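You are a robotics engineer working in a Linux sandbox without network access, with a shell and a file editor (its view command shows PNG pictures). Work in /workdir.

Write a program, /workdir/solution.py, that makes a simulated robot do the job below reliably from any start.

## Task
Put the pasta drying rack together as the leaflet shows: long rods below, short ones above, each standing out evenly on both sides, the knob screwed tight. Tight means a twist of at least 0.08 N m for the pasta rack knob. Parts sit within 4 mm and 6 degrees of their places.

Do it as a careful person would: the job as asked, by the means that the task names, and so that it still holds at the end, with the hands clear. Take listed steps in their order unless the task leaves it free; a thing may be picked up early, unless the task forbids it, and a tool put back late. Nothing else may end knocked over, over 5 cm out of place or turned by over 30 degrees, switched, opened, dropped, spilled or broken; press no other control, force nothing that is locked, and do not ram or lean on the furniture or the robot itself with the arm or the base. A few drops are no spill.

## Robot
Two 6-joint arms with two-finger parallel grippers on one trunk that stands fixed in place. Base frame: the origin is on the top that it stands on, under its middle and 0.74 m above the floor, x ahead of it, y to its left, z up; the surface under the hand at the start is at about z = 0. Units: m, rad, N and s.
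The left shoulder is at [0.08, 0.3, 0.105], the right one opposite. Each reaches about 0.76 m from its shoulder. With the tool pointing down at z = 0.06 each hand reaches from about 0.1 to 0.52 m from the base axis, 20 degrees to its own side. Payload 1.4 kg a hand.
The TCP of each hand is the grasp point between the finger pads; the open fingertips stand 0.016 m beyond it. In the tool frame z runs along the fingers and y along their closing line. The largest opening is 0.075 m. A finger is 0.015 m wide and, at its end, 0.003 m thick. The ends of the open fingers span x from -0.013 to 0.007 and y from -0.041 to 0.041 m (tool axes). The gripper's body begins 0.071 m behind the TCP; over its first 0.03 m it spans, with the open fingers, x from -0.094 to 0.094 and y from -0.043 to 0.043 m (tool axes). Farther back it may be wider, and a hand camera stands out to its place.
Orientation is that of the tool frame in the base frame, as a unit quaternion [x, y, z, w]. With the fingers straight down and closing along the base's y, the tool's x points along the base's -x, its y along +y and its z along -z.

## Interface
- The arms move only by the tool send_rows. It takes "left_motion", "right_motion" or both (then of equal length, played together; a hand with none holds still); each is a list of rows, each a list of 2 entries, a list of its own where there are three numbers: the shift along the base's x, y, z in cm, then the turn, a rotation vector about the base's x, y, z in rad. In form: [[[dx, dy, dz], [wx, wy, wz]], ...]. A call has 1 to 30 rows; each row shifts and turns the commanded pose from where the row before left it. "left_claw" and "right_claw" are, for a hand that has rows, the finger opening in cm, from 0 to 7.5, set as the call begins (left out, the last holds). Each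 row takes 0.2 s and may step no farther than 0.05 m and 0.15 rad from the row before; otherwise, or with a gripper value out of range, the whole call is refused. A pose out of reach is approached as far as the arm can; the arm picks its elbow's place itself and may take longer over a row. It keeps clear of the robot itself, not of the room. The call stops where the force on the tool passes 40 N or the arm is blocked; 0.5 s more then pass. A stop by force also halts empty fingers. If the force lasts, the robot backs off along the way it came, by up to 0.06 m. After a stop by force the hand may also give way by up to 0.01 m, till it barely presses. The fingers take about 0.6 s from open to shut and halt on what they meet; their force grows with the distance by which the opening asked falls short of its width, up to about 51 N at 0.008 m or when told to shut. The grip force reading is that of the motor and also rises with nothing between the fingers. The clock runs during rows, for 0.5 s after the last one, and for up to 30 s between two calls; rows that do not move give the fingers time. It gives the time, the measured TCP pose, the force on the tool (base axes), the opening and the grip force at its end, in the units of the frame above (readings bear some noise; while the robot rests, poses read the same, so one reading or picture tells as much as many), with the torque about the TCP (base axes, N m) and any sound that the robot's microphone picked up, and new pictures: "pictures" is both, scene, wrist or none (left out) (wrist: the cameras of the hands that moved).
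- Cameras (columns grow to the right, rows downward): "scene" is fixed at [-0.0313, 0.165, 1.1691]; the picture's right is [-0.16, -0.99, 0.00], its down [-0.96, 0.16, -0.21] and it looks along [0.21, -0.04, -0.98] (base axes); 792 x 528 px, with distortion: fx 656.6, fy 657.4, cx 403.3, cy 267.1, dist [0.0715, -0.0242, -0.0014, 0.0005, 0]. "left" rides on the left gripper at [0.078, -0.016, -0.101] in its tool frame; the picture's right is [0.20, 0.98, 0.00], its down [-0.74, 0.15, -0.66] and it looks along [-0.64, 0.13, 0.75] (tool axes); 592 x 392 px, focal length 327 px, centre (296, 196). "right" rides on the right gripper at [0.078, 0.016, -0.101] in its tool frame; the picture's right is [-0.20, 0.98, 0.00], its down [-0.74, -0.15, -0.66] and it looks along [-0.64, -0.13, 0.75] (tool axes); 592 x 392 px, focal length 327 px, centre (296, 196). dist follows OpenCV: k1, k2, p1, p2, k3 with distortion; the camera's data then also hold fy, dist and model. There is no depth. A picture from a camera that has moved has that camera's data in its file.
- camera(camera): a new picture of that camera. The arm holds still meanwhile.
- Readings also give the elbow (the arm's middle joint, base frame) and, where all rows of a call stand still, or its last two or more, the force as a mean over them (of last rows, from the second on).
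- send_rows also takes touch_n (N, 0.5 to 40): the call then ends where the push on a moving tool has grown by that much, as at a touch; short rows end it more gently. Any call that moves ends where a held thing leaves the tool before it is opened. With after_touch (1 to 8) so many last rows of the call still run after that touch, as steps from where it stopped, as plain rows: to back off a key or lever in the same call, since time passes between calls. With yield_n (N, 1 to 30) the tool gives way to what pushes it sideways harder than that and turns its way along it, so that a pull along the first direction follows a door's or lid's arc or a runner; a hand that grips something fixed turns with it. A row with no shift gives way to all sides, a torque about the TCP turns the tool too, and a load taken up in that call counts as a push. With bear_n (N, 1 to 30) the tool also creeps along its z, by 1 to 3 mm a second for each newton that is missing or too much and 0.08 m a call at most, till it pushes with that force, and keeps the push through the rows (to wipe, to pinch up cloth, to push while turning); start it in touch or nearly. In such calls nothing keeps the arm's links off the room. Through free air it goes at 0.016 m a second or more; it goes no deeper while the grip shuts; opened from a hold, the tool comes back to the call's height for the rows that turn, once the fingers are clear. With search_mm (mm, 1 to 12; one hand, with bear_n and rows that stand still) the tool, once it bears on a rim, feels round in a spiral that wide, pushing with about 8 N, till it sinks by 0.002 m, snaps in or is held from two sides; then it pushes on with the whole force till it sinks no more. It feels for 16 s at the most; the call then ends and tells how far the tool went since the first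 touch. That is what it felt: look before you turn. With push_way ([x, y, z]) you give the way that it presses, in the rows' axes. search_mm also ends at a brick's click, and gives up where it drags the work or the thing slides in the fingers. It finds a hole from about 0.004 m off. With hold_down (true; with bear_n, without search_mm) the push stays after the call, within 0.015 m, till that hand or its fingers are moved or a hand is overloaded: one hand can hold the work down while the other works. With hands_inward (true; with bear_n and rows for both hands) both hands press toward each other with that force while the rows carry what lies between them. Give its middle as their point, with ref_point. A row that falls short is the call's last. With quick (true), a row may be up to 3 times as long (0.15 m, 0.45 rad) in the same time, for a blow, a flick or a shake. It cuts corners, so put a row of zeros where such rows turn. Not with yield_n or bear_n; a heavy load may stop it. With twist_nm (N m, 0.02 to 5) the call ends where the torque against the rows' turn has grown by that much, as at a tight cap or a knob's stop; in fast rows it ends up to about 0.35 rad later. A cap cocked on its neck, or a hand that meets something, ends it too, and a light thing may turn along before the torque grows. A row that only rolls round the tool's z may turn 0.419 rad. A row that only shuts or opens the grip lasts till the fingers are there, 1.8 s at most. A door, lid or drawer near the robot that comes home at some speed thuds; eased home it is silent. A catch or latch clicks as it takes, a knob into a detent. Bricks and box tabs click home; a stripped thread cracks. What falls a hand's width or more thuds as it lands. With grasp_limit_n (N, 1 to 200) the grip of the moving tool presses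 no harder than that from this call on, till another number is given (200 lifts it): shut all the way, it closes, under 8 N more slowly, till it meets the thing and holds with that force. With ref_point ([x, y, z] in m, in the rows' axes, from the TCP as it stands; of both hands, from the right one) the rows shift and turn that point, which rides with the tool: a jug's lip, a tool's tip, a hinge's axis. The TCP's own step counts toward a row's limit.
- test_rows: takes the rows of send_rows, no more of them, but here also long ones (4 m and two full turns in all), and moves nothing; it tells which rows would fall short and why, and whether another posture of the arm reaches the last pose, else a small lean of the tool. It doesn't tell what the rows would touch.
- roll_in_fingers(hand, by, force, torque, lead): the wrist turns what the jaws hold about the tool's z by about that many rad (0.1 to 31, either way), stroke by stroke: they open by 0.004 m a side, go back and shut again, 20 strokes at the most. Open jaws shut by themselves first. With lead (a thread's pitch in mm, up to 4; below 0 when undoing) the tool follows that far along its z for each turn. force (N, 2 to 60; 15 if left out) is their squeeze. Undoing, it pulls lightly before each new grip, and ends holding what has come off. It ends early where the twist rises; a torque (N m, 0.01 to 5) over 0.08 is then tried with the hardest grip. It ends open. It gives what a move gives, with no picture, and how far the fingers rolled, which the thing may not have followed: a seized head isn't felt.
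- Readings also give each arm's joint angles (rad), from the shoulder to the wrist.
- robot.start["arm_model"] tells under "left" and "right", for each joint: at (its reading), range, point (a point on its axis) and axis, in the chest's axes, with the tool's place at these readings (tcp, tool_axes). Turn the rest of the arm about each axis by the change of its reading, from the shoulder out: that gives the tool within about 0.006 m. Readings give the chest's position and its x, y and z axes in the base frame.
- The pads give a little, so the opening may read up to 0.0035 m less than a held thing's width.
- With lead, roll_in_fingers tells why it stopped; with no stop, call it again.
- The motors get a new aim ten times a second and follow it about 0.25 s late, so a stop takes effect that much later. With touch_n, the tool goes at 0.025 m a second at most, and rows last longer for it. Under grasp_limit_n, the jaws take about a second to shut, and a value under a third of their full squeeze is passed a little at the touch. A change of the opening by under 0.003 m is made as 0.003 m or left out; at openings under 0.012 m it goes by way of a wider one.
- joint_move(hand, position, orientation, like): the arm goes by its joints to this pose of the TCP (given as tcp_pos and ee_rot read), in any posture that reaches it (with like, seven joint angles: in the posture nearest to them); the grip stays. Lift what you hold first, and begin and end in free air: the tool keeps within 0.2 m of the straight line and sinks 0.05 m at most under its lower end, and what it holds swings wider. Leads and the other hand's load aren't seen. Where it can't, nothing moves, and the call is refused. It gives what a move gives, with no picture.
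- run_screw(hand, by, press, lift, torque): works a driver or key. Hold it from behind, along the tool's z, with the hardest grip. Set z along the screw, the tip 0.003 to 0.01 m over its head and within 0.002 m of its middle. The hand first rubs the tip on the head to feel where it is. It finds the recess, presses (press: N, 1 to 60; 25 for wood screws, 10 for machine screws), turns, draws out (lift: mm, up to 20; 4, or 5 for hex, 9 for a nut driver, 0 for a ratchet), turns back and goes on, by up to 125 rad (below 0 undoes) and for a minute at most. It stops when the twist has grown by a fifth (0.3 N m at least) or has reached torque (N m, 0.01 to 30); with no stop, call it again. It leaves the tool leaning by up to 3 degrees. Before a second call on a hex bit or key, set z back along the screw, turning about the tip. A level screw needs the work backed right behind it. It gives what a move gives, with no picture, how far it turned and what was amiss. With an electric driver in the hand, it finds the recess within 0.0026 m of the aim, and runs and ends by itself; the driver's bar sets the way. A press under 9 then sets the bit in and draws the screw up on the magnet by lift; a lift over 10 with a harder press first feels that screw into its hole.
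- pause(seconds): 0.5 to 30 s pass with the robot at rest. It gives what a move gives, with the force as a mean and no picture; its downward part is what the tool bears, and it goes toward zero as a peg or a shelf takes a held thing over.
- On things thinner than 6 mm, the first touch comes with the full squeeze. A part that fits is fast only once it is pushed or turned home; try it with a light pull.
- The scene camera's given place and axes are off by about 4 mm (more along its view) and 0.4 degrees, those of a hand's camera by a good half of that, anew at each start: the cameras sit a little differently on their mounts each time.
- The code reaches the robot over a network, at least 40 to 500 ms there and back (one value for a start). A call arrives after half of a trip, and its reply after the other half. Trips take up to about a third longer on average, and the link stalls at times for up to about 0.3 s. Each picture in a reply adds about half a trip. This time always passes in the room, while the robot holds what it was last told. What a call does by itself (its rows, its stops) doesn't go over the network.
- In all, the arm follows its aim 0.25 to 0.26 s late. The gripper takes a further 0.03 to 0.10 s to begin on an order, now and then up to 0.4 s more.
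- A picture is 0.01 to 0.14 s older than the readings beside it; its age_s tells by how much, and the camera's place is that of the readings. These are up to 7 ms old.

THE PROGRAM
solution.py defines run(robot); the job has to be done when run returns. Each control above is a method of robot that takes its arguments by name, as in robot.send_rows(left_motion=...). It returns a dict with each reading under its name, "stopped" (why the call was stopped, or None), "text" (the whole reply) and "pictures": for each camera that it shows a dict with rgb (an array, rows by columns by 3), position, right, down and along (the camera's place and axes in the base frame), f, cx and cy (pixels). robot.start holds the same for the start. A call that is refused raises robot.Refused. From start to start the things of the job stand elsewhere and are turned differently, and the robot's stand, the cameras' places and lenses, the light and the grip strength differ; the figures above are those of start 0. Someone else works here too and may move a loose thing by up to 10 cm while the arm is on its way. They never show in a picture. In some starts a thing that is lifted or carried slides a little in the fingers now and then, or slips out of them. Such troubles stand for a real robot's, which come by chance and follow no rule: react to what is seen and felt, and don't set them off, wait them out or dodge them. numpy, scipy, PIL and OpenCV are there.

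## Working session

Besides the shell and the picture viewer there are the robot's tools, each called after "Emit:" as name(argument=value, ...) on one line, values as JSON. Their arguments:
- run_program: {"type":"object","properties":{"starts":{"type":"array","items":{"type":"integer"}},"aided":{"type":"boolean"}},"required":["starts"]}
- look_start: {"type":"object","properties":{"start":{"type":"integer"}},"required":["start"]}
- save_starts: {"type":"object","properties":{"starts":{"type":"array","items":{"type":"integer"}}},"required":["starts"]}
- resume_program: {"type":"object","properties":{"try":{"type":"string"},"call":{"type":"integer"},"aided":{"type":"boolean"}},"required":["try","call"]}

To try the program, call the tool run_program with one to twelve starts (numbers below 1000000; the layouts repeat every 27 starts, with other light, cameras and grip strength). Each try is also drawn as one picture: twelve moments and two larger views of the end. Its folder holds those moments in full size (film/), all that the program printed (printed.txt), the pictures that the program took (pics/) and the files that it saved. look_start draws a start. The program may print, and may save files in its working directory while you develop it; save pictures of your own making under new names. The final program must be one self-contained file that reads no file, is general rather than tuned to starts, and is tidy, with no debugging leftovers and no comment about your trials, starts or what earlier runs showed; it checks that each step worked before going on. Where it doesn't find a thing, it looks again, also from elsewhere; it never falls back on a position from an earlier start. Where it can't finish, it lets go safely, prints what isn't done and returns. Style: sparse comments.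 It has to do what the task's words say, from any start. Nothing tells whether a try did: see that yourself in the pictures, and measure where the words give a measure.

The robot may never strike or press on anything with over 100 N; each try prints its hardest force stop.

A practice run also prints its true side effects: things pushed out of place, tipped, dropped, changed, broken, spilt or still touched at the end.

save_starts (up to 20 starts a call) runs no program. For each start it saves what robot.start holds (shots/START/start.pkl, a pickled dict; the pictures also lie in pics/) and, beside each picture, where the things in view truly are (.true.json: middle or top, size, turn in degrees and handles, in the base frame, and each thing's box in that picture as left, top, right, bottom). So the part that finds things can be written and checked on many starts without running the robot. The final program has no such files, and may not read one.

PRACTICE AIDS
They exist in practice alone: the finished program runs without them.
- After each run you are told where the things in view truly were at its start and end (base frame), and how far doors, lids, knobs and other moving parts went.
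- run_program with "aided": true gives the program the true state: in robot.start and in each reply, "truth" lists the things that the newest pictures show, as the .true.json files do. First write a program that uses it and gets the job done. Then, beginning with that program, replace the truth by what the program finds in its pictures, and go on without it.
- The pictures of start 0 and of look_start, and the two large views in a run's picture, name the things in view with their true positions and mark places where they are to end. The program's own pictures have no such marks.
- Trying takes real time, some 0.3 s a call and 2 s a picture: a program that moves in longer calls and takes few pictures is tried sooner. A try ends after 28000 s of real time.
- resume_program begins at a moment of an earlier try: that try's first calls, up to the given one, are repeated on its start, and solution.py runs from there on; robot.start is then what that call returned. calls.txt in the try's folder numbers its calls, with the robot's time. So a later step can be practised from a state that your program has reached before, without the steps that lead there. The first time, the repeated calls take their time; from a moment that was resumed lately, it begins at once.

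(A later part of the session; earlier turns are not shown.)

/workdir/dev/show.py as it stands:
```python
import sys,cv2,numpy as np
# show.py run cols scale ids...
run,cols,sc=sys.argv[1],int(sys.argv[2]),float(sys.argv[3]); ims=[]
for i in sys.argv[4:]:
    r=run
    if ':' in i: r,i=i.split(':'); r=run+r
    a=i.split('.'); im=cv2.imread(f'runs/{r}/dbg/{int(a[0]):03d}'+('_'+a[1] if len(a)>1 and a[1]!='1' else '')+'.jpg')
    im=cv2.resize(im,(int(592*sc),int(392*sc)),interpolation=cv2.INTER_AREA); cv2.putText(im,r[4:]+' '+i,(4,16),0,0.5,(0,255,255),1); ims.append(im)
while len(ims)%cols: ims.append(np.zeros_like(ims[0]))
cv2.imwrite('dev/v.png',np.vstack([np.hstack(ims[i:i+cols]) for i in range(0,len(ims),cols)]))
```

Emit:
run_program(starts=[1,2,3,6,7,8,12,14,18,22,23,26], aided=true)

```text
start 1: the program ran to its end; ended at 92 s after 35 calls; force stops 0; side effects: none; picture: runs/010_start1/film.png
truly, at the start (base frame, m): pasta rack foot middle [0.217, 0.146, 0.015], turned 161.0 degrees; pasta rack post middle [0.555, -0.116, 0.017], turned -121.0 degrees; long drying rod middle [0.266, 0.446, 0.018], turned -103.0 degrees; long drying rod middle [0.31, 0.435, 0.018], turned -103.0 degrees; long drying rod middle [0.355, 0.424, 0.018], turned -103.0 degrees; long drying rod middle [0.4, 0.414, 0.018], turned -103.0 degrees; short drying rod middle [0.143, -0.141, 0.018], turned -57.0 degrees; short drying rod middle [0.182, -0.116, 0.018], turned -57.0 degrees; short drying rod middle [0.22, -0.091, 0.018], turned -57.0 degrees; pasta rack knob middle [0.291, -0.343, 0.016], turned -105.0 degrees; pasta rack leaflet middle [0.581, 0.303, 0.133], turned -97.0 degrees; long rod rest middle [0.333, 0.43, 0.009], turned -103.0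 degrees; short rod rest middle [0.182, -0.116, 0.009], turned -57.0 degrees
truly, at the end (base frame, m): pasta rack foot middle [0.217, 0.146, 0.015], turned 161.0 degrees; pasta rack post middle [0.555, -0.116, 0.017], turned -121.0 degrees; long drying rod middle [0.266, 0.446, 0.018], turned -103.0 degrees; long drying rod middle [0.31, 0.435, 0.018], turned -103.0 degrees; long drying rod middle [0.355, 0.424, 0.018], turned -103.0 degrees; long drying rod middle [0.4, 0.414, 0.018], turned -103.0 degrees; short drying rod middle [0.143, -0.141, 0.018], turned -57.0 degrees; short drying rod middle [0.182, -0.116, 0.018], turned -57.0 degrees; short drying rod middle [0.22, -0.091, 0.018], turned -57.0 degrees; pasta rack knob middle [0.291, -0.343, 0.016], turned -105.0 degrees; long rod rest middle [0.333, 0.43, 0.009], turned -103.0 degrees; short rod rest middle [0.182, -0.116, 0.009], turned -57.0 degrees; pasta rack leaflet middle [0.581, 0.303, 0.133], turned -97.0 degrees

start 2: the program crashed; ended at 58 s after 22 calls; force stops 0; side effects: none; picture: runs/010_start2/film.png
truly, at the start (base frame, m): pasta rack foot middle [0.256, 0.055, 0.015], turned -67.0 degrees; pasta rack post middle [0.479, -0.242, 0.017], turned -105.0 degrees; long drying rod middle [0.251, 0.33, 0.018], turned -74.0 degrees; long drying rod middle [0.295, 0.343, 0.018], turned -74.0 degrees; long drying rod middle [0.339, 0.356, 0.018], turned -74.0 degrees; long drying rod middle [0.383, 0.369, 0.018], turned -74.0 degrees; short drying rod middle [0.173, -0.24, 0.018], turned -73.0 degrees; short drying rod middle [0.217, -0.226, 0.018], turned -73.0 degrees; short drying rod middle [0.261, -0.212, 0.018], turned -73.0 degrees; pasta rack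 knob middle [0.196, -0.45, 0.016], turned -162.0 degrees; long rod rest middle [0.317, 0.349, 0.009], turned -74.0 degrees; short rod rest middle [0.217, -0.226, 0.009], turned -73.0 degrees; pasta rack leaflet middle [0.664, 0.257, 0.133], turned -96.0 degrees
truly, at the end (base frame, m): pasta rack foot middle [0.256, 0.055, 0.015], turned -67.0 degrees; pasta rack post middle [0.479, -0.242, 0.017], turned -105.0 degrees; long drying rod middle [0.251, 0.33, 0.018], turned -74.0 degrees; long drying rod middle [0.295, 0.343, 0.018], turned -74.0 degrees; long drying rod middle [0.339, 0.356, 0.018], turned -74.0 degrees; long drying rod middle [0.383, 0.369, 0.018], turned -74.0 degrees; short drying rod middle [0.173, -0.24, 0.018], turned -73.0 degrees; short drying rod middle [0.217, -0.226, 0.018], turned -73.0 degrees; short drying rod middle [0.261, -0.212, 0.018], turned -73.0 degrees; pasta rack knob middle [0.196, -0.45, 0.016], turned -162.0 degrees; short rod rest middle [0.217, -0.226, 0.009], turned -73.0 degrees
Traceback (most recent call last):
  File "solution.py", line 1129, in run
    b.calibrate(a); log(b.foot.pose[:3,3],bearing(b.foot.pose[:,0])/DEG,b.belief.x[a.errors][:6]/DEG,b.belief.x[a.camera.slot]*1e3)
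    ~~~~~~~~~~~^^^
  File "solution.py", line 1051, in calibrate
    raise Setback('the foot is not where it was seen')
<run_path>.Setback: the foot is not where it was seen

start 3: the program ran to its end; ended at 104 s after 37 calls; force stops 0; side effects: none; picture: runs/010_start3/film.png
truly, at the start (base frame, m): pasta rack foot middle [0.317, 0.25, 0.015], turned -69.0 degrees; pasta rack post middle [0.426, -0.048, 0.017], turned -117.0 degrees; long drying rod middle [0.307, 0.524, 0.018], turned -71.0 degrees; long drying rod middle [0.35, 0.539, 0.018], turned -71.0 degrees; long drying rod middle [0.394, 0.554, 0.018], turned -71.0 degrees; long drying rod middle [0.437, 0.569, 0.018], turned -71.0 degrees; short drying rod middle [0.144, -0.025, 0.018], turned -66.0 degrees; short drying rod middle [0.186, -0.006, 0.018], turned -66.0 degrees; short drying rod middle [0.228, 0.013, 0.018], turned -66.0 degrees; pasta rack knob middle [0.593, 0.107, 0.016], turned 50.0 degrees; long rod rest middle [0.372, 0.547, 0.009], turned -71.0 degrees; short rod rest middle [0.186, -0.006, 0.009], turned -66.0 degrees
truly, at the end (base frame, m): pasta rack foot middle [0.317, 0.25, 0.015], turned -69.0 degrees; pasta rack post middle [0.426, -0.048, 0.017], turned -117.0 degrees; long drying rod middle [0.307, 0.524, 0.018], turned -71.0 degrees; long drying rod middle [0.35, 0.539, 0.018], turned -71.0 degrees; long drying rod middle [0.394, 0.554, 0.018], turned -71.0 degrees; long drying rod middle [0.437, 0.569, 0.018], turned -71.0 degrees; short drying rod middle [0.144, -0.025, 0.018], turned -66.0 degrees; short drying rod middle [0.186, -0.006, 0.018], turned -66.0 degrees; short drying rod middle [0.228, 0.013, 0.018], turned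 -66.0 degrees; long rod rest middle [0.372, 0.547, 0.009], turned -71.0 degrees; short rod rest middle [0.186, -0.006, 0.009], turned -66.0 degrees

start 6: the program ran to its end; ended at 94 s after 36 calls; force stops 0; side effects: none; picture: runs/010_start6/film.png
truly, at the start (base frame, m): pasta rack foot middle [0.191, 0.043, 0.015], turned -59.0 degrees; pasta rack post middle [0.458, -0.225, 0.017], turned -139.0 degrees; long drying rod middle [0.213, 0.342, 0.018], turned -76.0 degrees; long drying rod middle [0.258, 0.353, 0.018], turned -76.0 degrees; long drying rod middle [0.302, 0.364, 0.018], turned -76.0 degrees; long drying rod middle [0.347, 0.375, 0.018], turned -76.0 degrees; short drying rod middle [0.253, -0.223, 0.018], turned -124.0 degrees; short drying rod middle [0.291, -0.249, 0.018], turned -124.0 degrees; short drying rod middle [0.329, -0.275, 0.018], turned -124.0 degrees; pasta rack knob middle [0.356, -0.495, 0.016], turned 121.0 degrees; short rod rest middle [0.291, -0.249, 0.009], turned -124.0 degrees; long rod rest middle [0.28, 0.359, 0.009], turned -76.0 degrees; pasta rack leaflet middle [0.598, 0.163, 0.133], turned -77.0 degrees
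truly, at the end (base frame, m): pasta rack foot middle [0.191, 0.043, 0.015], turned -59.0 degrees; pasta rack post middle [0.458, -0.225, 0.017], turned -139.0 degrees; long drying rod middle [0.213, 0.342, 0.018], turned -76.0 degrees; long drying rod middle [0.258, 0.353, 0.018], turned -76.0 degrees; long drying rod middle [0.302, 0.364, 0.018], turned -76.0 degrees; long drying rod middle [0.347, 0.375, 0.018], turned -76.0 degrees; short drying rod middle [0.253, -0.223, 0.018], turned -124.0 degrees; short drying rod middle [0.291, -0.249, 0.018], turned -124.0 degrees; short drying rod middle [0.329, -0.275, 0.018], turned -124.0 degrees; pasta rack knob middle [0.356, -0.495, 0.016], turned 121.0 degrees; long rod rest middle [0.28, 0.359, 0.009], turned -76.0 degrees; short rod rest middle [0.291, -0.249, 0.009], turned -124.0 degrees; pasta rack leaflet middle [0.598, 0.163, 0.133], turned -77.0 degrees

start 7: the program ran to its end; ended at 82 s after 34 calls; force stops 0; side effects: none; picture: runs/010_start7/film.png
truly, at the start (base frame, m): pasta rack foot middle [0.198, 0.002, 0.015], turned 59.0 degrees; pasta rack post middle [0.517, -0.246, 0.017], turned -150.0 degrees; long drying rod middle [0.204, 0.309, 0.018], turned -100.0 degrees; long drying rod middle [0.249, 0.301, 0.018], turned -100.0 degrees; long drying rod middle [0.294, 0.293, 0.018], turned -100.0 degrees; long drying rod middle [0.34, 0.285, 0.018], turned -100.0 degrees; short drying rod middle [0.25, -0.248, 0.018], turned -99.0 degrees; short drying rod middle [0.295, -0.255, 0.018], turned -99.0 degrees; short drying rod middle [0.341, -0.262, 0.018], turned -99.0 degrees; pasta rack knob middle [0.293, -0.435, 0.016], turned 43.0 degrees; short rod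 rest middle [0.295, -0.255, 0.009], turned -99.0 degrees; long rod rest middle [0.272, 0.297, 0.009], turned -100.0 degrees; pasta rack leaflet middle [0.587, 0.222, 0.133], turned -108.0 degrees
truly, at the end (base frame, m): pasta rack foot middle [0.198, 0.002, 0.015], turned 59.0 degrees; pasta rack post middle [0.517, -0.246, 0.017], turned -150.0 degrees; long drying rod middle [0.204, 0.309, 0.018], turned -100.0 degrees; long drying rod middle [0.249, 0.301, 0.018], turned -100.0 degrees; long drying rod middle [0.294, 0.293, 0.018], turned -100.0 degrees; long drying rod middle [0.34, 0.285, 0.018], turned -100.0 degrees; short drying rod middle [0.25, -0.248, 0.018], turned -99.0 degrees; short drying rod middle [0.295, -0.255, 0.018], turned -99.0 degrees; short drying rod middle [0.341, -0.262, 0.018], turned -99.0 degrees; pasta rack knob middle [0.293, -0.435, 0.016], turned 43.0 degrees; long rod rest middle [0.272, 0.297, 0.009], turned -100.0 degrees; short rod rest middle [0.295, -0.255, 0.009], turned -99.0 degrees; pasta rack leaflet middle [0.587, 0.222, 0.133], turned -108.0 degrees

start 8: the program ran to its end; ended at 87 s after 36 calls; force stops 0; side effects: none; picture: runs/010_start8/film.png
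truly, at the start (base frame, m): pasta rack foot middle [0.289, -0.047, 0.015], turned -22.0 degrees; pasta rack post middle [0.443, -0.4, 0.017], turned -120.0 degrees; long drying rod middle [0.222, 0.267, 0.018], turned -89.0 degrees; long drying rod middle [0.268, 0.267, 0.018], turned -89.0 degrees; long drying rod middle [0.314, 0.268, 0.018], turned -89.0 degrees; long drying rod middle [0.36, 0.269, 0.018], turned -89.0 degrees; short drying rod middle [0.26, -0.299, 0.018], turned -94.0 degrees; short drying rod middle [0.306, -0.302, 0.018], turned -94.0 degrees; short drying rod middle [0.352, -0.305, 0.018], turned -94.0 degrees; pasta rack knob middle [0.188, -0.264, 0.016], turned 68.0 degrees; short rod rest middle [0.306, -0.302, 0.009], turned -94.0 degrees; long rod rest middle [0.291, 0.268, 0.009], turned -89.0 degrees; pasta rack leaflet middle [0.583, 0.047, 0.133], turned -93.0 degrees
truly, at the end (base frame, m): pasta rack foot middle [0.335, -0.072, 0.015], turned -23.0 degrees; pasta rack post middle [0.443, -0.4, 0.017], turned -120.0 degrees; long drying rod middle [0.222, 0.267, 0.018], turned -89.0 degrees; long drying rod middle [0.268, 0.267, 0.018], turned -89.0 degrees; long drying rod middle [0.314, 0.268, 0.018], turned -89.0 degrees; long drying rod middle [0.36, 0.269, 0.018], turned -89.0 degrees; short drying rod middle [0.26, -0.299, 0.018], turned -94.0 degrees; short drying rod middle [0.306, -0.302, 0.018], turned -94.0 degrees; short drying rod middle [0.352, -0.305, 0.018], turned -94.0 degrees; pasta rack knob middle [0.188, -0.264, 0.016], turned 68.0 degrees; long rod rest middle [0.291, 0.268, 0.009], turned -89.0 degrees; short rod rest middle [0.306, -0.302, 0.009], turned -94.0 degrees

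start 12: the program ran to its end; ended at 96 s after 36 calls; force stops 0; side effects: none; picture: runs/010_start12/film.png
truly, at the start (base frame, m): pasta rack foot middle [0.393, 0.245, 0.015], turned 178.0 degrees; pasta rack post middle [0.401, -0.09, 0.017], turned -129.0 degrees; long drying rod middle [0.2, 0.56, 0.018], turned -82.0 degrees; long drying rod middle [0.246, 0.567, 0.018], turned -82.0 degrees; long drying rod middle [0.291, 0.573, 0.018], turned -82.0 degrees; long drying rod middle [0.337, 0.58, 0.018], turned -82.0 degrees; short drying rod middle [0.182, 0.069, 0.018], turned -119.0 degrees; short drying rod middle [0.223, 0.047, 0.018], turned -119.0 degrees; short drying rod middle [0.263, 0.025, 0.018], turned -119.0 degrees; pasta rack knob middle [0.262, -0.211, 0.016], turned 141.0 degrees; pasta rack leaflet middle [0.636, 0.472, 0.133], turned -95.0 degrees; short rod rest middle [0.223, 0.047, 0.009], turned -119.0 degrees; long rod rest middle [0.268, 0.57, 0.009], turned -82.0 degrees
truly, at the end (base frame, m): pasta rack foot middle [0.393, 0.245, 0.015], turned 178.0 degrees; pasta rack post middle [0.401, -0.09, 0.017], turned -129.0 degrees; long drying rod middle [0.2, 0.56, 0.018], turned -82.0 degrees; long drying rod middle [0.246, 0.567, 0.018], turned -82.0 degrees; long drying rod middle [0.291, 0.573, 0.018], turned -82.0 degrees; long drying rod middle [0.337, 0.58, 0.018], turned -82.0 degrees; short drying rod middle [0.187, 0.066, 0.021], turned -114.0 degrees; short drying rod middle [0.222, 0.047, 0.018], turned -118.0 degrees; short drying rod middle [0.263, 0.025, 0.018], turned -118.0 degrees; short rod rest middle [0.222, 0.047, 0.009], turned -118.0 degrees; long rod rest middle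 [0.268, 0.57, 0.009], turned -82.0 degrees

start 14: the program ran to its end; ended at 84 s after 35 calls; force stops 0; side effects: none; picture: runs/010_start14/film.png
truly, at the start (base frame, m): pasta rack foot middle [0.21, 0.175, 0.015], turned -180.0 degrees; pasta rack post middle [0.427, -0.178, 0.017], turned -151.0 degrees; long drying rod middle [0.227, 0.468, 0.018], turned -81.0 degrees; long drying rod middle [0.272, 0.476, 0.018], turned -81.0 degrees; long drying rod middle [0.318, 0.483, 0.018], turned -81.0 degrees; long drying rod middle [0.363, 0.491, 0.018], turned -81.0 degrees; short drying rod middle [0.192, -0.099, 0.018], turned -76.0 degrees; short drying rod middle [0.237, -0.088, 0.018], turned -76.0 degrees; short drying rod middle [0.282, -0.077, 0.018], turned -76.0 degrees; pasta rack knob middle [0.238, -0.277, 0.016], turned -113.0 degrees; long rod rest middle [0.295, 0.479, 0.009], turned -81.0 degrees; short rod rest middle [0.237, -0.088, 0.009], turned -76.0 degrees; pasta rack leaflet middle [0.529, 0.393, 0.133], turned -94.0 degrees
truly, at the end (base frame, m): pasta rack foot middle [0.21, 0.175, 0.015], turned -180.0 degrees; pasta rack post middle [0.427, -0.178, 0.017], turned -151.0 degrees; long drying rod middle [0.227, 0.468, 0.018], turned -81.0 degrees; long drying rod middle [0.272, 0.476, 0.018], turned -81.0 degrees; long drying rod middle [0.318, 0.483, 0.018], turned -81.0 degrees; long drying rod middle [0.363, 0.491, 0.018], turned -81.0 degrees; short drying rod middle [0.192, -0.099, 0.018], turned -76.0 degrees; short drying rod middle [0.237, -0.088, 0.018], turned -76.0 degrees; short drying rod middle [0.282, -0.077, 0.018], turned -76.0 degrees; pasta rack knob middle [0.238, -0.277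, 0.016], turned -113.0 degrees; long rod rest middle [0.295, 0.479, 0.009], turned -81.0 degrees; pasta rack leaflet middle [0.529, 0.393, 0.133], turned -94.0 degrees; short rod rest middle [0.237, -0.088, 0.009], turned -76.0 degrees

start 18: the program crashed; ended at 56 s after 21 calls; force stops 0; side effects: none; picture: runs/010_start18/film.png
truly, at the start (base frame, m): pasta rack foot middle [0.331, 0.035, 0.015], turned 97.0 degrees; pasta rack post middle [0.459, -0.254, 0.017], turned -122.0 degrees; long drying rod middle [0.224, 0.35, 0.018], turned -77.0 degrees; long drying rod middle [0.269, 0.36, 0.018], turned -77.0 degrees; long drying rod middle [0.314, 0.37, 0.018], turned -77.0 degrees; long drying rod middle [0.359, 0.38, 0.018], turned -77.0 degrees; short drying rod middle [0.17, -0.214, 0.018], turned -82.0 degrees; short drying rod middle [0.216, -0.208, 0.018], turned -82.0 degrees; short drying rod middle [0.261, -0.201, 0.018], turned -82.0 degrees; pasta rack knob middle [0.367, -0.374, 0.016], turned 88.0 degrees; long rod rest middle [0.291, 0.365, 0.009], turned -77.0 degrees; pasta rack leaflet middle [0.626, 0.293, 0.133], turned -74.0 degrees; short rod rest middle [0.216, -0.208, 0.009], turned -82.0 degrees
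truly, at the end (base frame, m): pasta rack foot middle [0.331, 0.035, 0.015], turned 97.0 degrees; pasta rack post middle [0.459, -0.254, 0.017], turned -122.0 degrees; long drying rod middle [0.224, 0.35, 0.018], turned -77.0 degrees; long drying rod middle [0.269, 0.36, 0.018], turned -77.0 degrees; long drying rod middle [0.314, 0.37, 0.018], turned -77.0 degrees; long drying rod middle [0.359, 0.38, 0.018], turned -77.0 degrees; short drying rod middle [0.17, -0.214, 0.018], turned -82.0 degrees; short drying rod middle [0.216, -0.208, 0.018], turned -82.0 degrees; short drying rod middle [0.261, -0.201, 0.018], turned -82.0 degrees; pasta rack knob middle [0.367, -0.374, 0.016], turned 88.0 degrees; long rod rest middle [0.291, 0.365, 0.009], turned -77.0 degrees; short rod rest middle [0.216, -0.208, 0.009], turned -82.0 degrees; pasta rack leaflet middle [0.626, 0.293, 0.133], turned -74.0 degrees
Traceback (most recent call last):
  File "solution.py", line 1129, in run
    b.calibrate(a); log(b.foot.pose[:3,3],bearing(b.foot.pose[:,0])/DEG,b.belief.x[a.errors][:6]/DEG,b.belief.x[a.camera.slot]*1e3)
    ~~~~~~~~~~~^^^
  File "solution.py", line 1051, in calibrate
    raise Setback('the foot is not where it was seen')
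<run_path>.Setback: the foot is not where it was seen

start 22: the program ran to its end; ended at 86 s after 37 calls; force stops 0; side effects: none; picture: runs/010_start22/film.png
truly, at the start (base frame, m): pasta rack foot middle [0.39, -0.264, 0.015], turned -66.0 degrees; pasta rack post middle [0.431, -0.558, 0.017], turned -115.0 degrees; long drying rod middle [0.186, 0.068, 0.018], turned -87.0 degrees; long drying rod middle [0.232, 0.071, 0.018], turned -87.0 degrees; long drying rod middle [0.278, 0.074, 0.018], turned -87.0 degrees; long drying rod middle [0.324, 0.076, 0.018], turned -87.0 degrees; short drying rod middle [0.207, -0.551, 0.018], turned -92.0 degrees; short drying rod middle [0.253, -0.553, 0.018], turned -92.0 degrees; short drying rod middle [0.299, -0.554, 0.018], turned -92.0 degrees; pasta rack knob middle [0.645, -0.463, 0.016], turned -92.0 degrees; long rod rest middle [0.255, 0.072, 0.009], turned -87.0 degrees; short rod rest middle [0.253, -0.553, 0.009], turned -92.0 degrees; pasta rack leaflet middle [0.645, -0.001, 0.133], turned -98.0 degrees
truly, at the end (base frame, m): pasta rack foot middle [0.39, -0.264, 0.015], turned -66.0 degrees; pasta rack post middle [0.431, -0.558, 0.017], turned -115.0 degrees; long drying rod middle [0.186, 0.068, 0.018], turned -87.0 degrees; long drying rod middle [0.232, 0.071, 0.018], turned -87.0 degrees; long drying rod middle [0.278, 0.074, 0.018], turned -87.0 degrees; long drying rod middle [0.324, 0.076, 0.018], turned -87.0 degrees; short drying rod middle [0.207, -0.551, 0.018], turned -92.0 degrees; short drying rod middle [0.253, -0.553, 0.018], turned -92.0 degrees; short drying rod middle [0.299, -0.554, 0.018], turned -92.0 degrees; pasta rack knob middle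 [0.645, -0.463, 0.016], turned -92.0 degrees; long rod rest middle [0.255, 0.072, 0.009], turned -87.0 degrees; short rod rest middle [0.253, -0.553, 0.009], turned -92.0 degrees

start 23: the program crashed; ended at 97 s after 37 calls; force stops 0; side effects: none; picture: runs/010_start23/film.png
truly, at the start (base frame, m): pasta rack foot middle [0.262, -0.274, 0.015], turned -78.0 degrees; pasta rack post middle [0.486, -0.571, 0.017], turned -101.0 degrees; long drying rod middle [0.157, 0.045, 0.018], turned -112.0 degrees; long drying rod middle [0.199, 0.028, 0.018], turned -112.0 degrees; long drying rod middle [0.242, 0.011, 0.018], turned -112.0 degrees; long drying rod middle [0.285, -0.006, 0.018], turned -112.0 degrees; short drying rod middle [0.272, -0.572, 0.018], turned -89.0 degrees; short drying rod middle [0.318, -0.571, 0.018], turned -89.0 degrees; short drying rod middle [0.364, -0.57, 0.018], turned -89.0 degrees; pasta rack knob middle [0.205, -0.565, 0.016], turned 41.0 degrees; short rod rest middle [0.318, -0.571, 0.009], turned -89.0 degrees; long rod rest middle [0.221, 0.019, 0.009], turned -112.0 degrees; pasta rack leaflet middle [0.599, -0.031, 0.133], turned -70.0 degrees
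truly, at the end (base frame, m): pasta rack foot middle [0.262, -0.274, 0.015], turned -78.0 degrees; pasta rack post middle [0.486, -0.571, 0.017], turned -101.0 degrees; long drying rod middle [0.157, 0.045, 0.018], turned -112.0 degrees; long drying rod middle [0.199, 0.028, 0.018], turned -112.0 degrees; long drying rod middle [0.242, 0.011, 0.018], turned -112.0 degrees; long drying rod middle [0.285, -0.006, 0.018], turned -112.0 degrees; short drying rod middle [0.272, -0.572, 0.018], turned -89.0 degrees; short drying rod middle [0.318, -0.571, 0.018], turned -89.0 degrees; short drying rod middle [0.364, -0.57, 0.018], turned -89.0 degrees; pasta rack knob middle [0.205, -0.565, 0.016], turned 41.0 degrees; short rod rest middle [0.318, -0.571, 0.009], turned -89.0 degrees; long rod rest middle [0.221, 0.019, 0.009], turned -112.0 degrees; pasta rack leaflet middle [0.599, -0.031, 0.133], turned -70.0 degrees
Traceback (most recent call last):
  File "solution.py", line 1129, in run
    b.calibrate(a); log(b.foot.pose[:3,3],bearing(b.foot.pose[:,0])/DEG,b.belief.x[a.errors][:6]/DEG,b.belief.x[a.camera.slot]*1e3)
    ~~~~~~~~~~~^^^
  File "solution.py", line 1051, in calibrate
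    raise Setback('the foot is not where it was seen')
<run_path>.Setback: the foot is not where it was seen

start 26: the program ran to its end; ended at 87 s after 35 calls; force stops 0; side effects: none; picture: runs/010_start26/film.png
truly, at the start (base frame, m): pasta rack foot middle [0.375, 0.159, 0.015], turned -101.0 degrees; pasta rack post middle [0.437, -0.094, 0.017], turned -122.0 degrees; long drying rod middle [0.176, 0.491, 0.018], turned -113.0 degrees; long drying rod middle [0.219, 0.473, 0.018], turned -113.0 degrees; long drying rod middle [0.261, 0.455, 0.018], turned -113.0 degrees; long drying rod middle [0.303, 0.436, 0.018], turned -113.0 degrees; short drying rod middle [0.243, -0.092, 0.018], turned -84.0 degrees; short drying rod middle [0.289, -0.087, 0.018], turned -84.0 degrees; short drying rod middle [0.335, -0.083, 0.018], turned -84.0 degrees; pasta rack knob middle [0.081, -0.114, 0.016], turned 64.0 degrees; long rod rest middle [0.24, 0.464, 0.009], turned -113.0 degrees; short rod rest middle [0.289, -0.087, 0.009], turned -84.0 degrees
truly, at the end (base frame, m): pasta rack foot middle [0.375, 0.159, 0.015], turned -101.0 degrees; long drying rod middle [0.176, 0.491, 0.018], turned -113.0 degrees; long drying rod middle [0.219, 0.473, 0.018], turned -113.0 degrees; long drying rod middle [0.261, 0.455, 0.018], turned -113.0 degrees; long drying rod middle [0.303, 0.436, 0.018], turned -113.0 degrees; short drying rod middle [0.243, -0.092, 0.018], turned -84.0 degrees; short drying rod middle [0.289, -0.087, 0.018], turned -84.0 degrees; short drying rod middle [0.335, -0.083, 0.018], turned -84.0 degrees; long rod rest middle [0.24, 0.464, 0.009], turned -113.0 degrees; short rod rest middle [0.289, -0.087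, 0.009], turned -84.0 degrees; pasta rack leaflet middle [0.628, 0.347, 0.133], turned -84.0 degrees
```

```bash
cd /workdir; cat runs/010_start{1,22}/log.txt; df -h /workdir | tail -1
```

```text
[3 8s] [0.2249 0.1467 0.    ] 0.8989087819824819 [([0.217, 0.146, 0.015], 161.0, 0)]
[5 13s]    fit 2.1 left surprise 2 foot n161 1.00/0.30 d20.3
[5 13s]    fit 2.2 left surprise 1 foot n161 1.00/1.00 d0.4
[7 17s]    fit 3.1 left surprise 7 foot n179 0.99/1.00 d3.9
[10 25s]    fit 4.1 left surprise 11 foot n152 0.99/1.00 d8.5
[12 29s]    fit 5.1 left surprise 5 foot n140 1.00/1.00 d1.5
[14 35s]    fit 6.1 left surprise 13 foot n142 1.00/1.00 d1.9
[14 35s] [0.2251 0.1463 0.    ] 158.94430408632147 [-0.7574 -1.5732  2.1725 -4.3649  0.7696 -0.9147] [-1.4838  3.3966 -5.8172 -2.7682  1.4746  1.7347]
[21 56s]    fit 9.1 right surprise 2 foot n169 0.97/1.00 d9.1
[23 63s]    fit 10.1 right surprise 4 foot n152 0.99/1.00 d7.1
[25 66s]    fit 11.1 right surprise 1 foot n144 1.00/1.00 d2.0
[28 76s]    fit 12.1 right surprise 7 foot n146 0.96/1.00 d4.3
[30 79s]    fit 13.1 right surprise 3 foot n153 0.98/1.00 d1.8
[30 79s] [0.2251 0.1463 0.    ] 159.44655501894246 [-0.4759 -0.0194  0.5966 -0.9991  1.5019  2.65  ] [ 3.3773 -3.067   3.0165 -5.3098  0.742  -0.3197]
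[35 92s] CHECKPOINT cal
[3 7s] [ 0.3858 -0.2627  0.    ] 0.9240970097314176 [([0.39, -0.264, 0.015], -66.0, 0)]
[5 12s]    fit 2.1 left surprise 2 foot n137 0.97/0.24 d14.9
[5 12s]    fit 2.2 left surprise 1 foot n137 0.98/1.00 d0.2
[9 22s]    fit 3.1 left surprise 7 foot n170 0.99/1.00 d6.3
[11 24s]    fit 4.1 left surprise 1 foot n142 0.98/1.00 d0.8
[14 33s]    fit 5.1 left surprise 8 foot n173 0.99/1.00 d4.1
[16 36s]    fit 6.1 left surprise 8 foot n167 0.89/1.00 d3.0
[16 36s] [ 0.3919 -0.2707  0.    ] 112.0837412528221 [-1.1895 -1.2297  1.0436 -3.4808 -0.976  -0.9584] [-0.9222 -1.2626  1.2619  0.6246 -0.4311 -0.3074]
[23 53s]    fit 9.1 right surprise 1 foot n160 0.99/1.00 d10.4
[26 62s]    fit 10.1 right surprise 4 foot n167 1.00/1.00 d11.5
[28 66s]    fit 11.1 right surprise 20 foot n148 0.97/1.00 d7.5
[30 70s]    fit 12.1 right surprise 11 foot n183 1.00/0.97 d3.5
[32 74s]    fit 13.1 right surprise 6 foot n170 0.93/1.00 d0.7
[32 74s] [ 0.3919 -0.2707  0.    ] 112.39951458650927 [-1.1453 -1.6086  1.0173 -1.1118 -0.2313 -1.1027] [ 1.794   0.3098 -1.6378 -1.5281 -3.507  -5.0121]
[37 86s] CHECKPOINT cal
/dev/vda        252G  2.1G   80G   3% /
```

```bash
cd /workdir && for s in 2 18 23 8 12; do echo == $s; cut -c1-110 runs/010_start$s/log.txt | sed 's/    fit//; s/surprise/s/; s/foot //' | tr '\n' ';' | cut -c1-1300; echo; done; python dev/show.py 010_start 3 0.7 2:2 2:3 2:5 18:2 18:3 18:5 23:9 23:10 23:12
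```

```text
== 2
[3 8s] [ 0.194  -0.1998  0.    ] 0.17147721296897794 [([0.256, 0.055, 0.015], -67.0, 0)];[5 14s] 2.1 left s 3 n147 0.03/0.00 d36.7;[7 18s] 3.1 left s 4 n138 0.08/0.06 d50.3;[10 27s] 4.1 left s 3 n154 0.18/0.25 d30.1;[13 35s] 5.1 left s 4 n179 0.10/0.13 d50.4;[15 39s] 6.1 left s 4 n175 0.15/0.11 d25.6;[18 48s] 7.1 left s 4 n142 0.14/0.38 d38.3;[20 53s] 8.1 left s 3 n127 0.18/0.32 d43.9;[22 57s] 9.1 left s 6 n179 0.19/0.11 d27.2;

== 18
[3 8s] [0.2896 0.3028 0.    ] 0.10383767145641054 [([0.331, 0.035, 0.015], 97.0, 0)];[5 12s] 2.1 left s 5 n170 0.18/0.19 d18.8;[8 21s] 3.1 left s 3 n162 0.07/0.00 d39.0;[10 26s] 4.1 left s 5 n174 0.26/0.19 d23.9;[13 35s] 5.1 left s 7 n160 0.11/0.07 d30.6;[15 38s] 6.1 left s 7 n131 0.19/0.16 d49.9;[17 42s] 7.1 left s 3 n166 0.11/0.09 d26.5;[19 48s] 8.1 left s 5 n120 0.32/0.16 d36.9;[21 55s] 9.1 left s 5 n157 0.14/0.20 d36.0;

== 23
[3 9s] [ 0.23   -0.2768  0.    ] 0.5397883306179156 [([0.262, -0.274, 0.015], -78.0, 0)];[5 14s] 2.1 left s 4 n137 0.99/0.33 d44.3;[5 14s] 2.2 left s 0 n137 0.98/1.00 d0.3;[7 17s] 3.1 left s 1 n155 0.99/1.00 d1.7;[10 26s] 4.1 left s 10 n179 0.93/1.00 d11.1;[12 29s] 5.1 left s 3 n164 0.98/1.00 d1.5;[14 33s] 6.1 left s 3 n124 0.96/1.00 d4.1;[14 33s] [ 0.2457 -0.2808  0.    ] 100.6221301849466 [-0.0239 -0.0284  0.8122  2.6221  0.348   1.7602] [-0.666;[21 50s] 9.1 right s 22 n159 0.95/1.00 d12.7;[23 56s] 10.1 right s 3 n151 0.99/1.00 d2.9;[25 60s] 11.1 right s 75 n143 0.79/0.59 d18.4;[28 71s] 12.1 right s 64 n135 1.00/0.59 d14.2;[30 75s] 13.1 right s 47 n136 0.35/0.12 d17.8;[33 84s] 14.1 right s 15 n149 0.44/0.10 d4.0;[35 91s] 15.1 right s 65 n149 0.70/0.50 d15.9;[37 97s] 16.1 right s 45 n148 0.67/0.28 d12.1;[37 97s] 16.2 right s 10 n147 0.76/0.57 d0.6;

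== 8
[3 7s] [ 0.2822 -0.0327  0.    ] 0.27845772192836427 [([0.289, -0.047, 0.015], -22.0, 0)];[5 11s] 2.1 left s 2 n137 0.97/0.52 d22.6;[5 11s] 2.2 left s 0 n137 0.97/1.00 d0.1;[7 18s] 3.1 left s 6 n144 0.99/1.00 d10.0;[9 21s] 4.1 left s 19 n175 1.00/1.00 d4.9;[12 29s] 5.1 left s 8 n149 0.99/1.00 d3.7;[14 33s] 6.1 left s 3 n174 0.99/1.00 d4.6;[14 33s] [ 0.2881 -0.0484  0.    ] 157.10386378255635 [-1.2317 -1.8598  1.6376 -1.8667 -2.111  -2.097 ] [-2.65;[21 48s] 9.1 right s 16 n170 0.99/1.00 d16.3;[23 54s] 10.1 right s 26 n168 0.99/0.97 d15.7;[25 57s] 11.1 right s 17 n157 1.00/0.96 d8.2;[27 60s] 12.1 right s 7 n150 0.97/1.00 d2.4;[30 69s] 13.1 right s 17 n175 0.95/1.00 d6.2;[30 69s] [ 0.2881 -0.0484  0.    ] 158.06250150596105 [ 2.9882 -2.9403  1.6748 -4.2999  1.3232 -3.9555] [ 3.64;[36 87s] CHECKPOINT cal;

== 12
[3 7s] [0.3904 0.2385 0.    ] 0.8485198421072755 [([0.393, 0.245, 0.015], 178.0, 0)];[5 12s] 2.1 left s 4 n160 1.00/1.00 d10.1;[7 18s] 3.1 left s 2 n174 0.99/1.00 d7.6;[9 21s] 4.1 left s 5 n173 0.98/1.00 d1.6;[11 26s] 5.1 left s 17 n182 0.99/1.00 d2.3;[14 36s] 6.1 left s 12 n167 1.00/1.00 d4.6;[14 36s] [0.4036 0.2443 0.    ] -1.7711723695804371 [-0.1638 -1.1085  0.9545 -2.1053  0.2094  1.6092] [ 3.4966;[22 60s] 9.1 right s 8 n171 1.00/1.00 d21.0;[25 69s] 10.1 right s 13 n129 0.98/1.00 d15.4;[27 73s] 11.1 right s 18 n171 0.73/1.00 d8.7;[29 80s] 12.1 right s 15 n153 0.95/1.00 d10.5;[31 83s] 13.1 right s 7 n159 0.99/1.00 d3.1;[31 83s] [0.4031 0.2398 0.    ] -2.4665463781609636 [-0.754  -1.293   1.4269 -1.4142  0.9142 -5.0132] [-0.1169;[36 96s] CHECKPOINT cal;
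```

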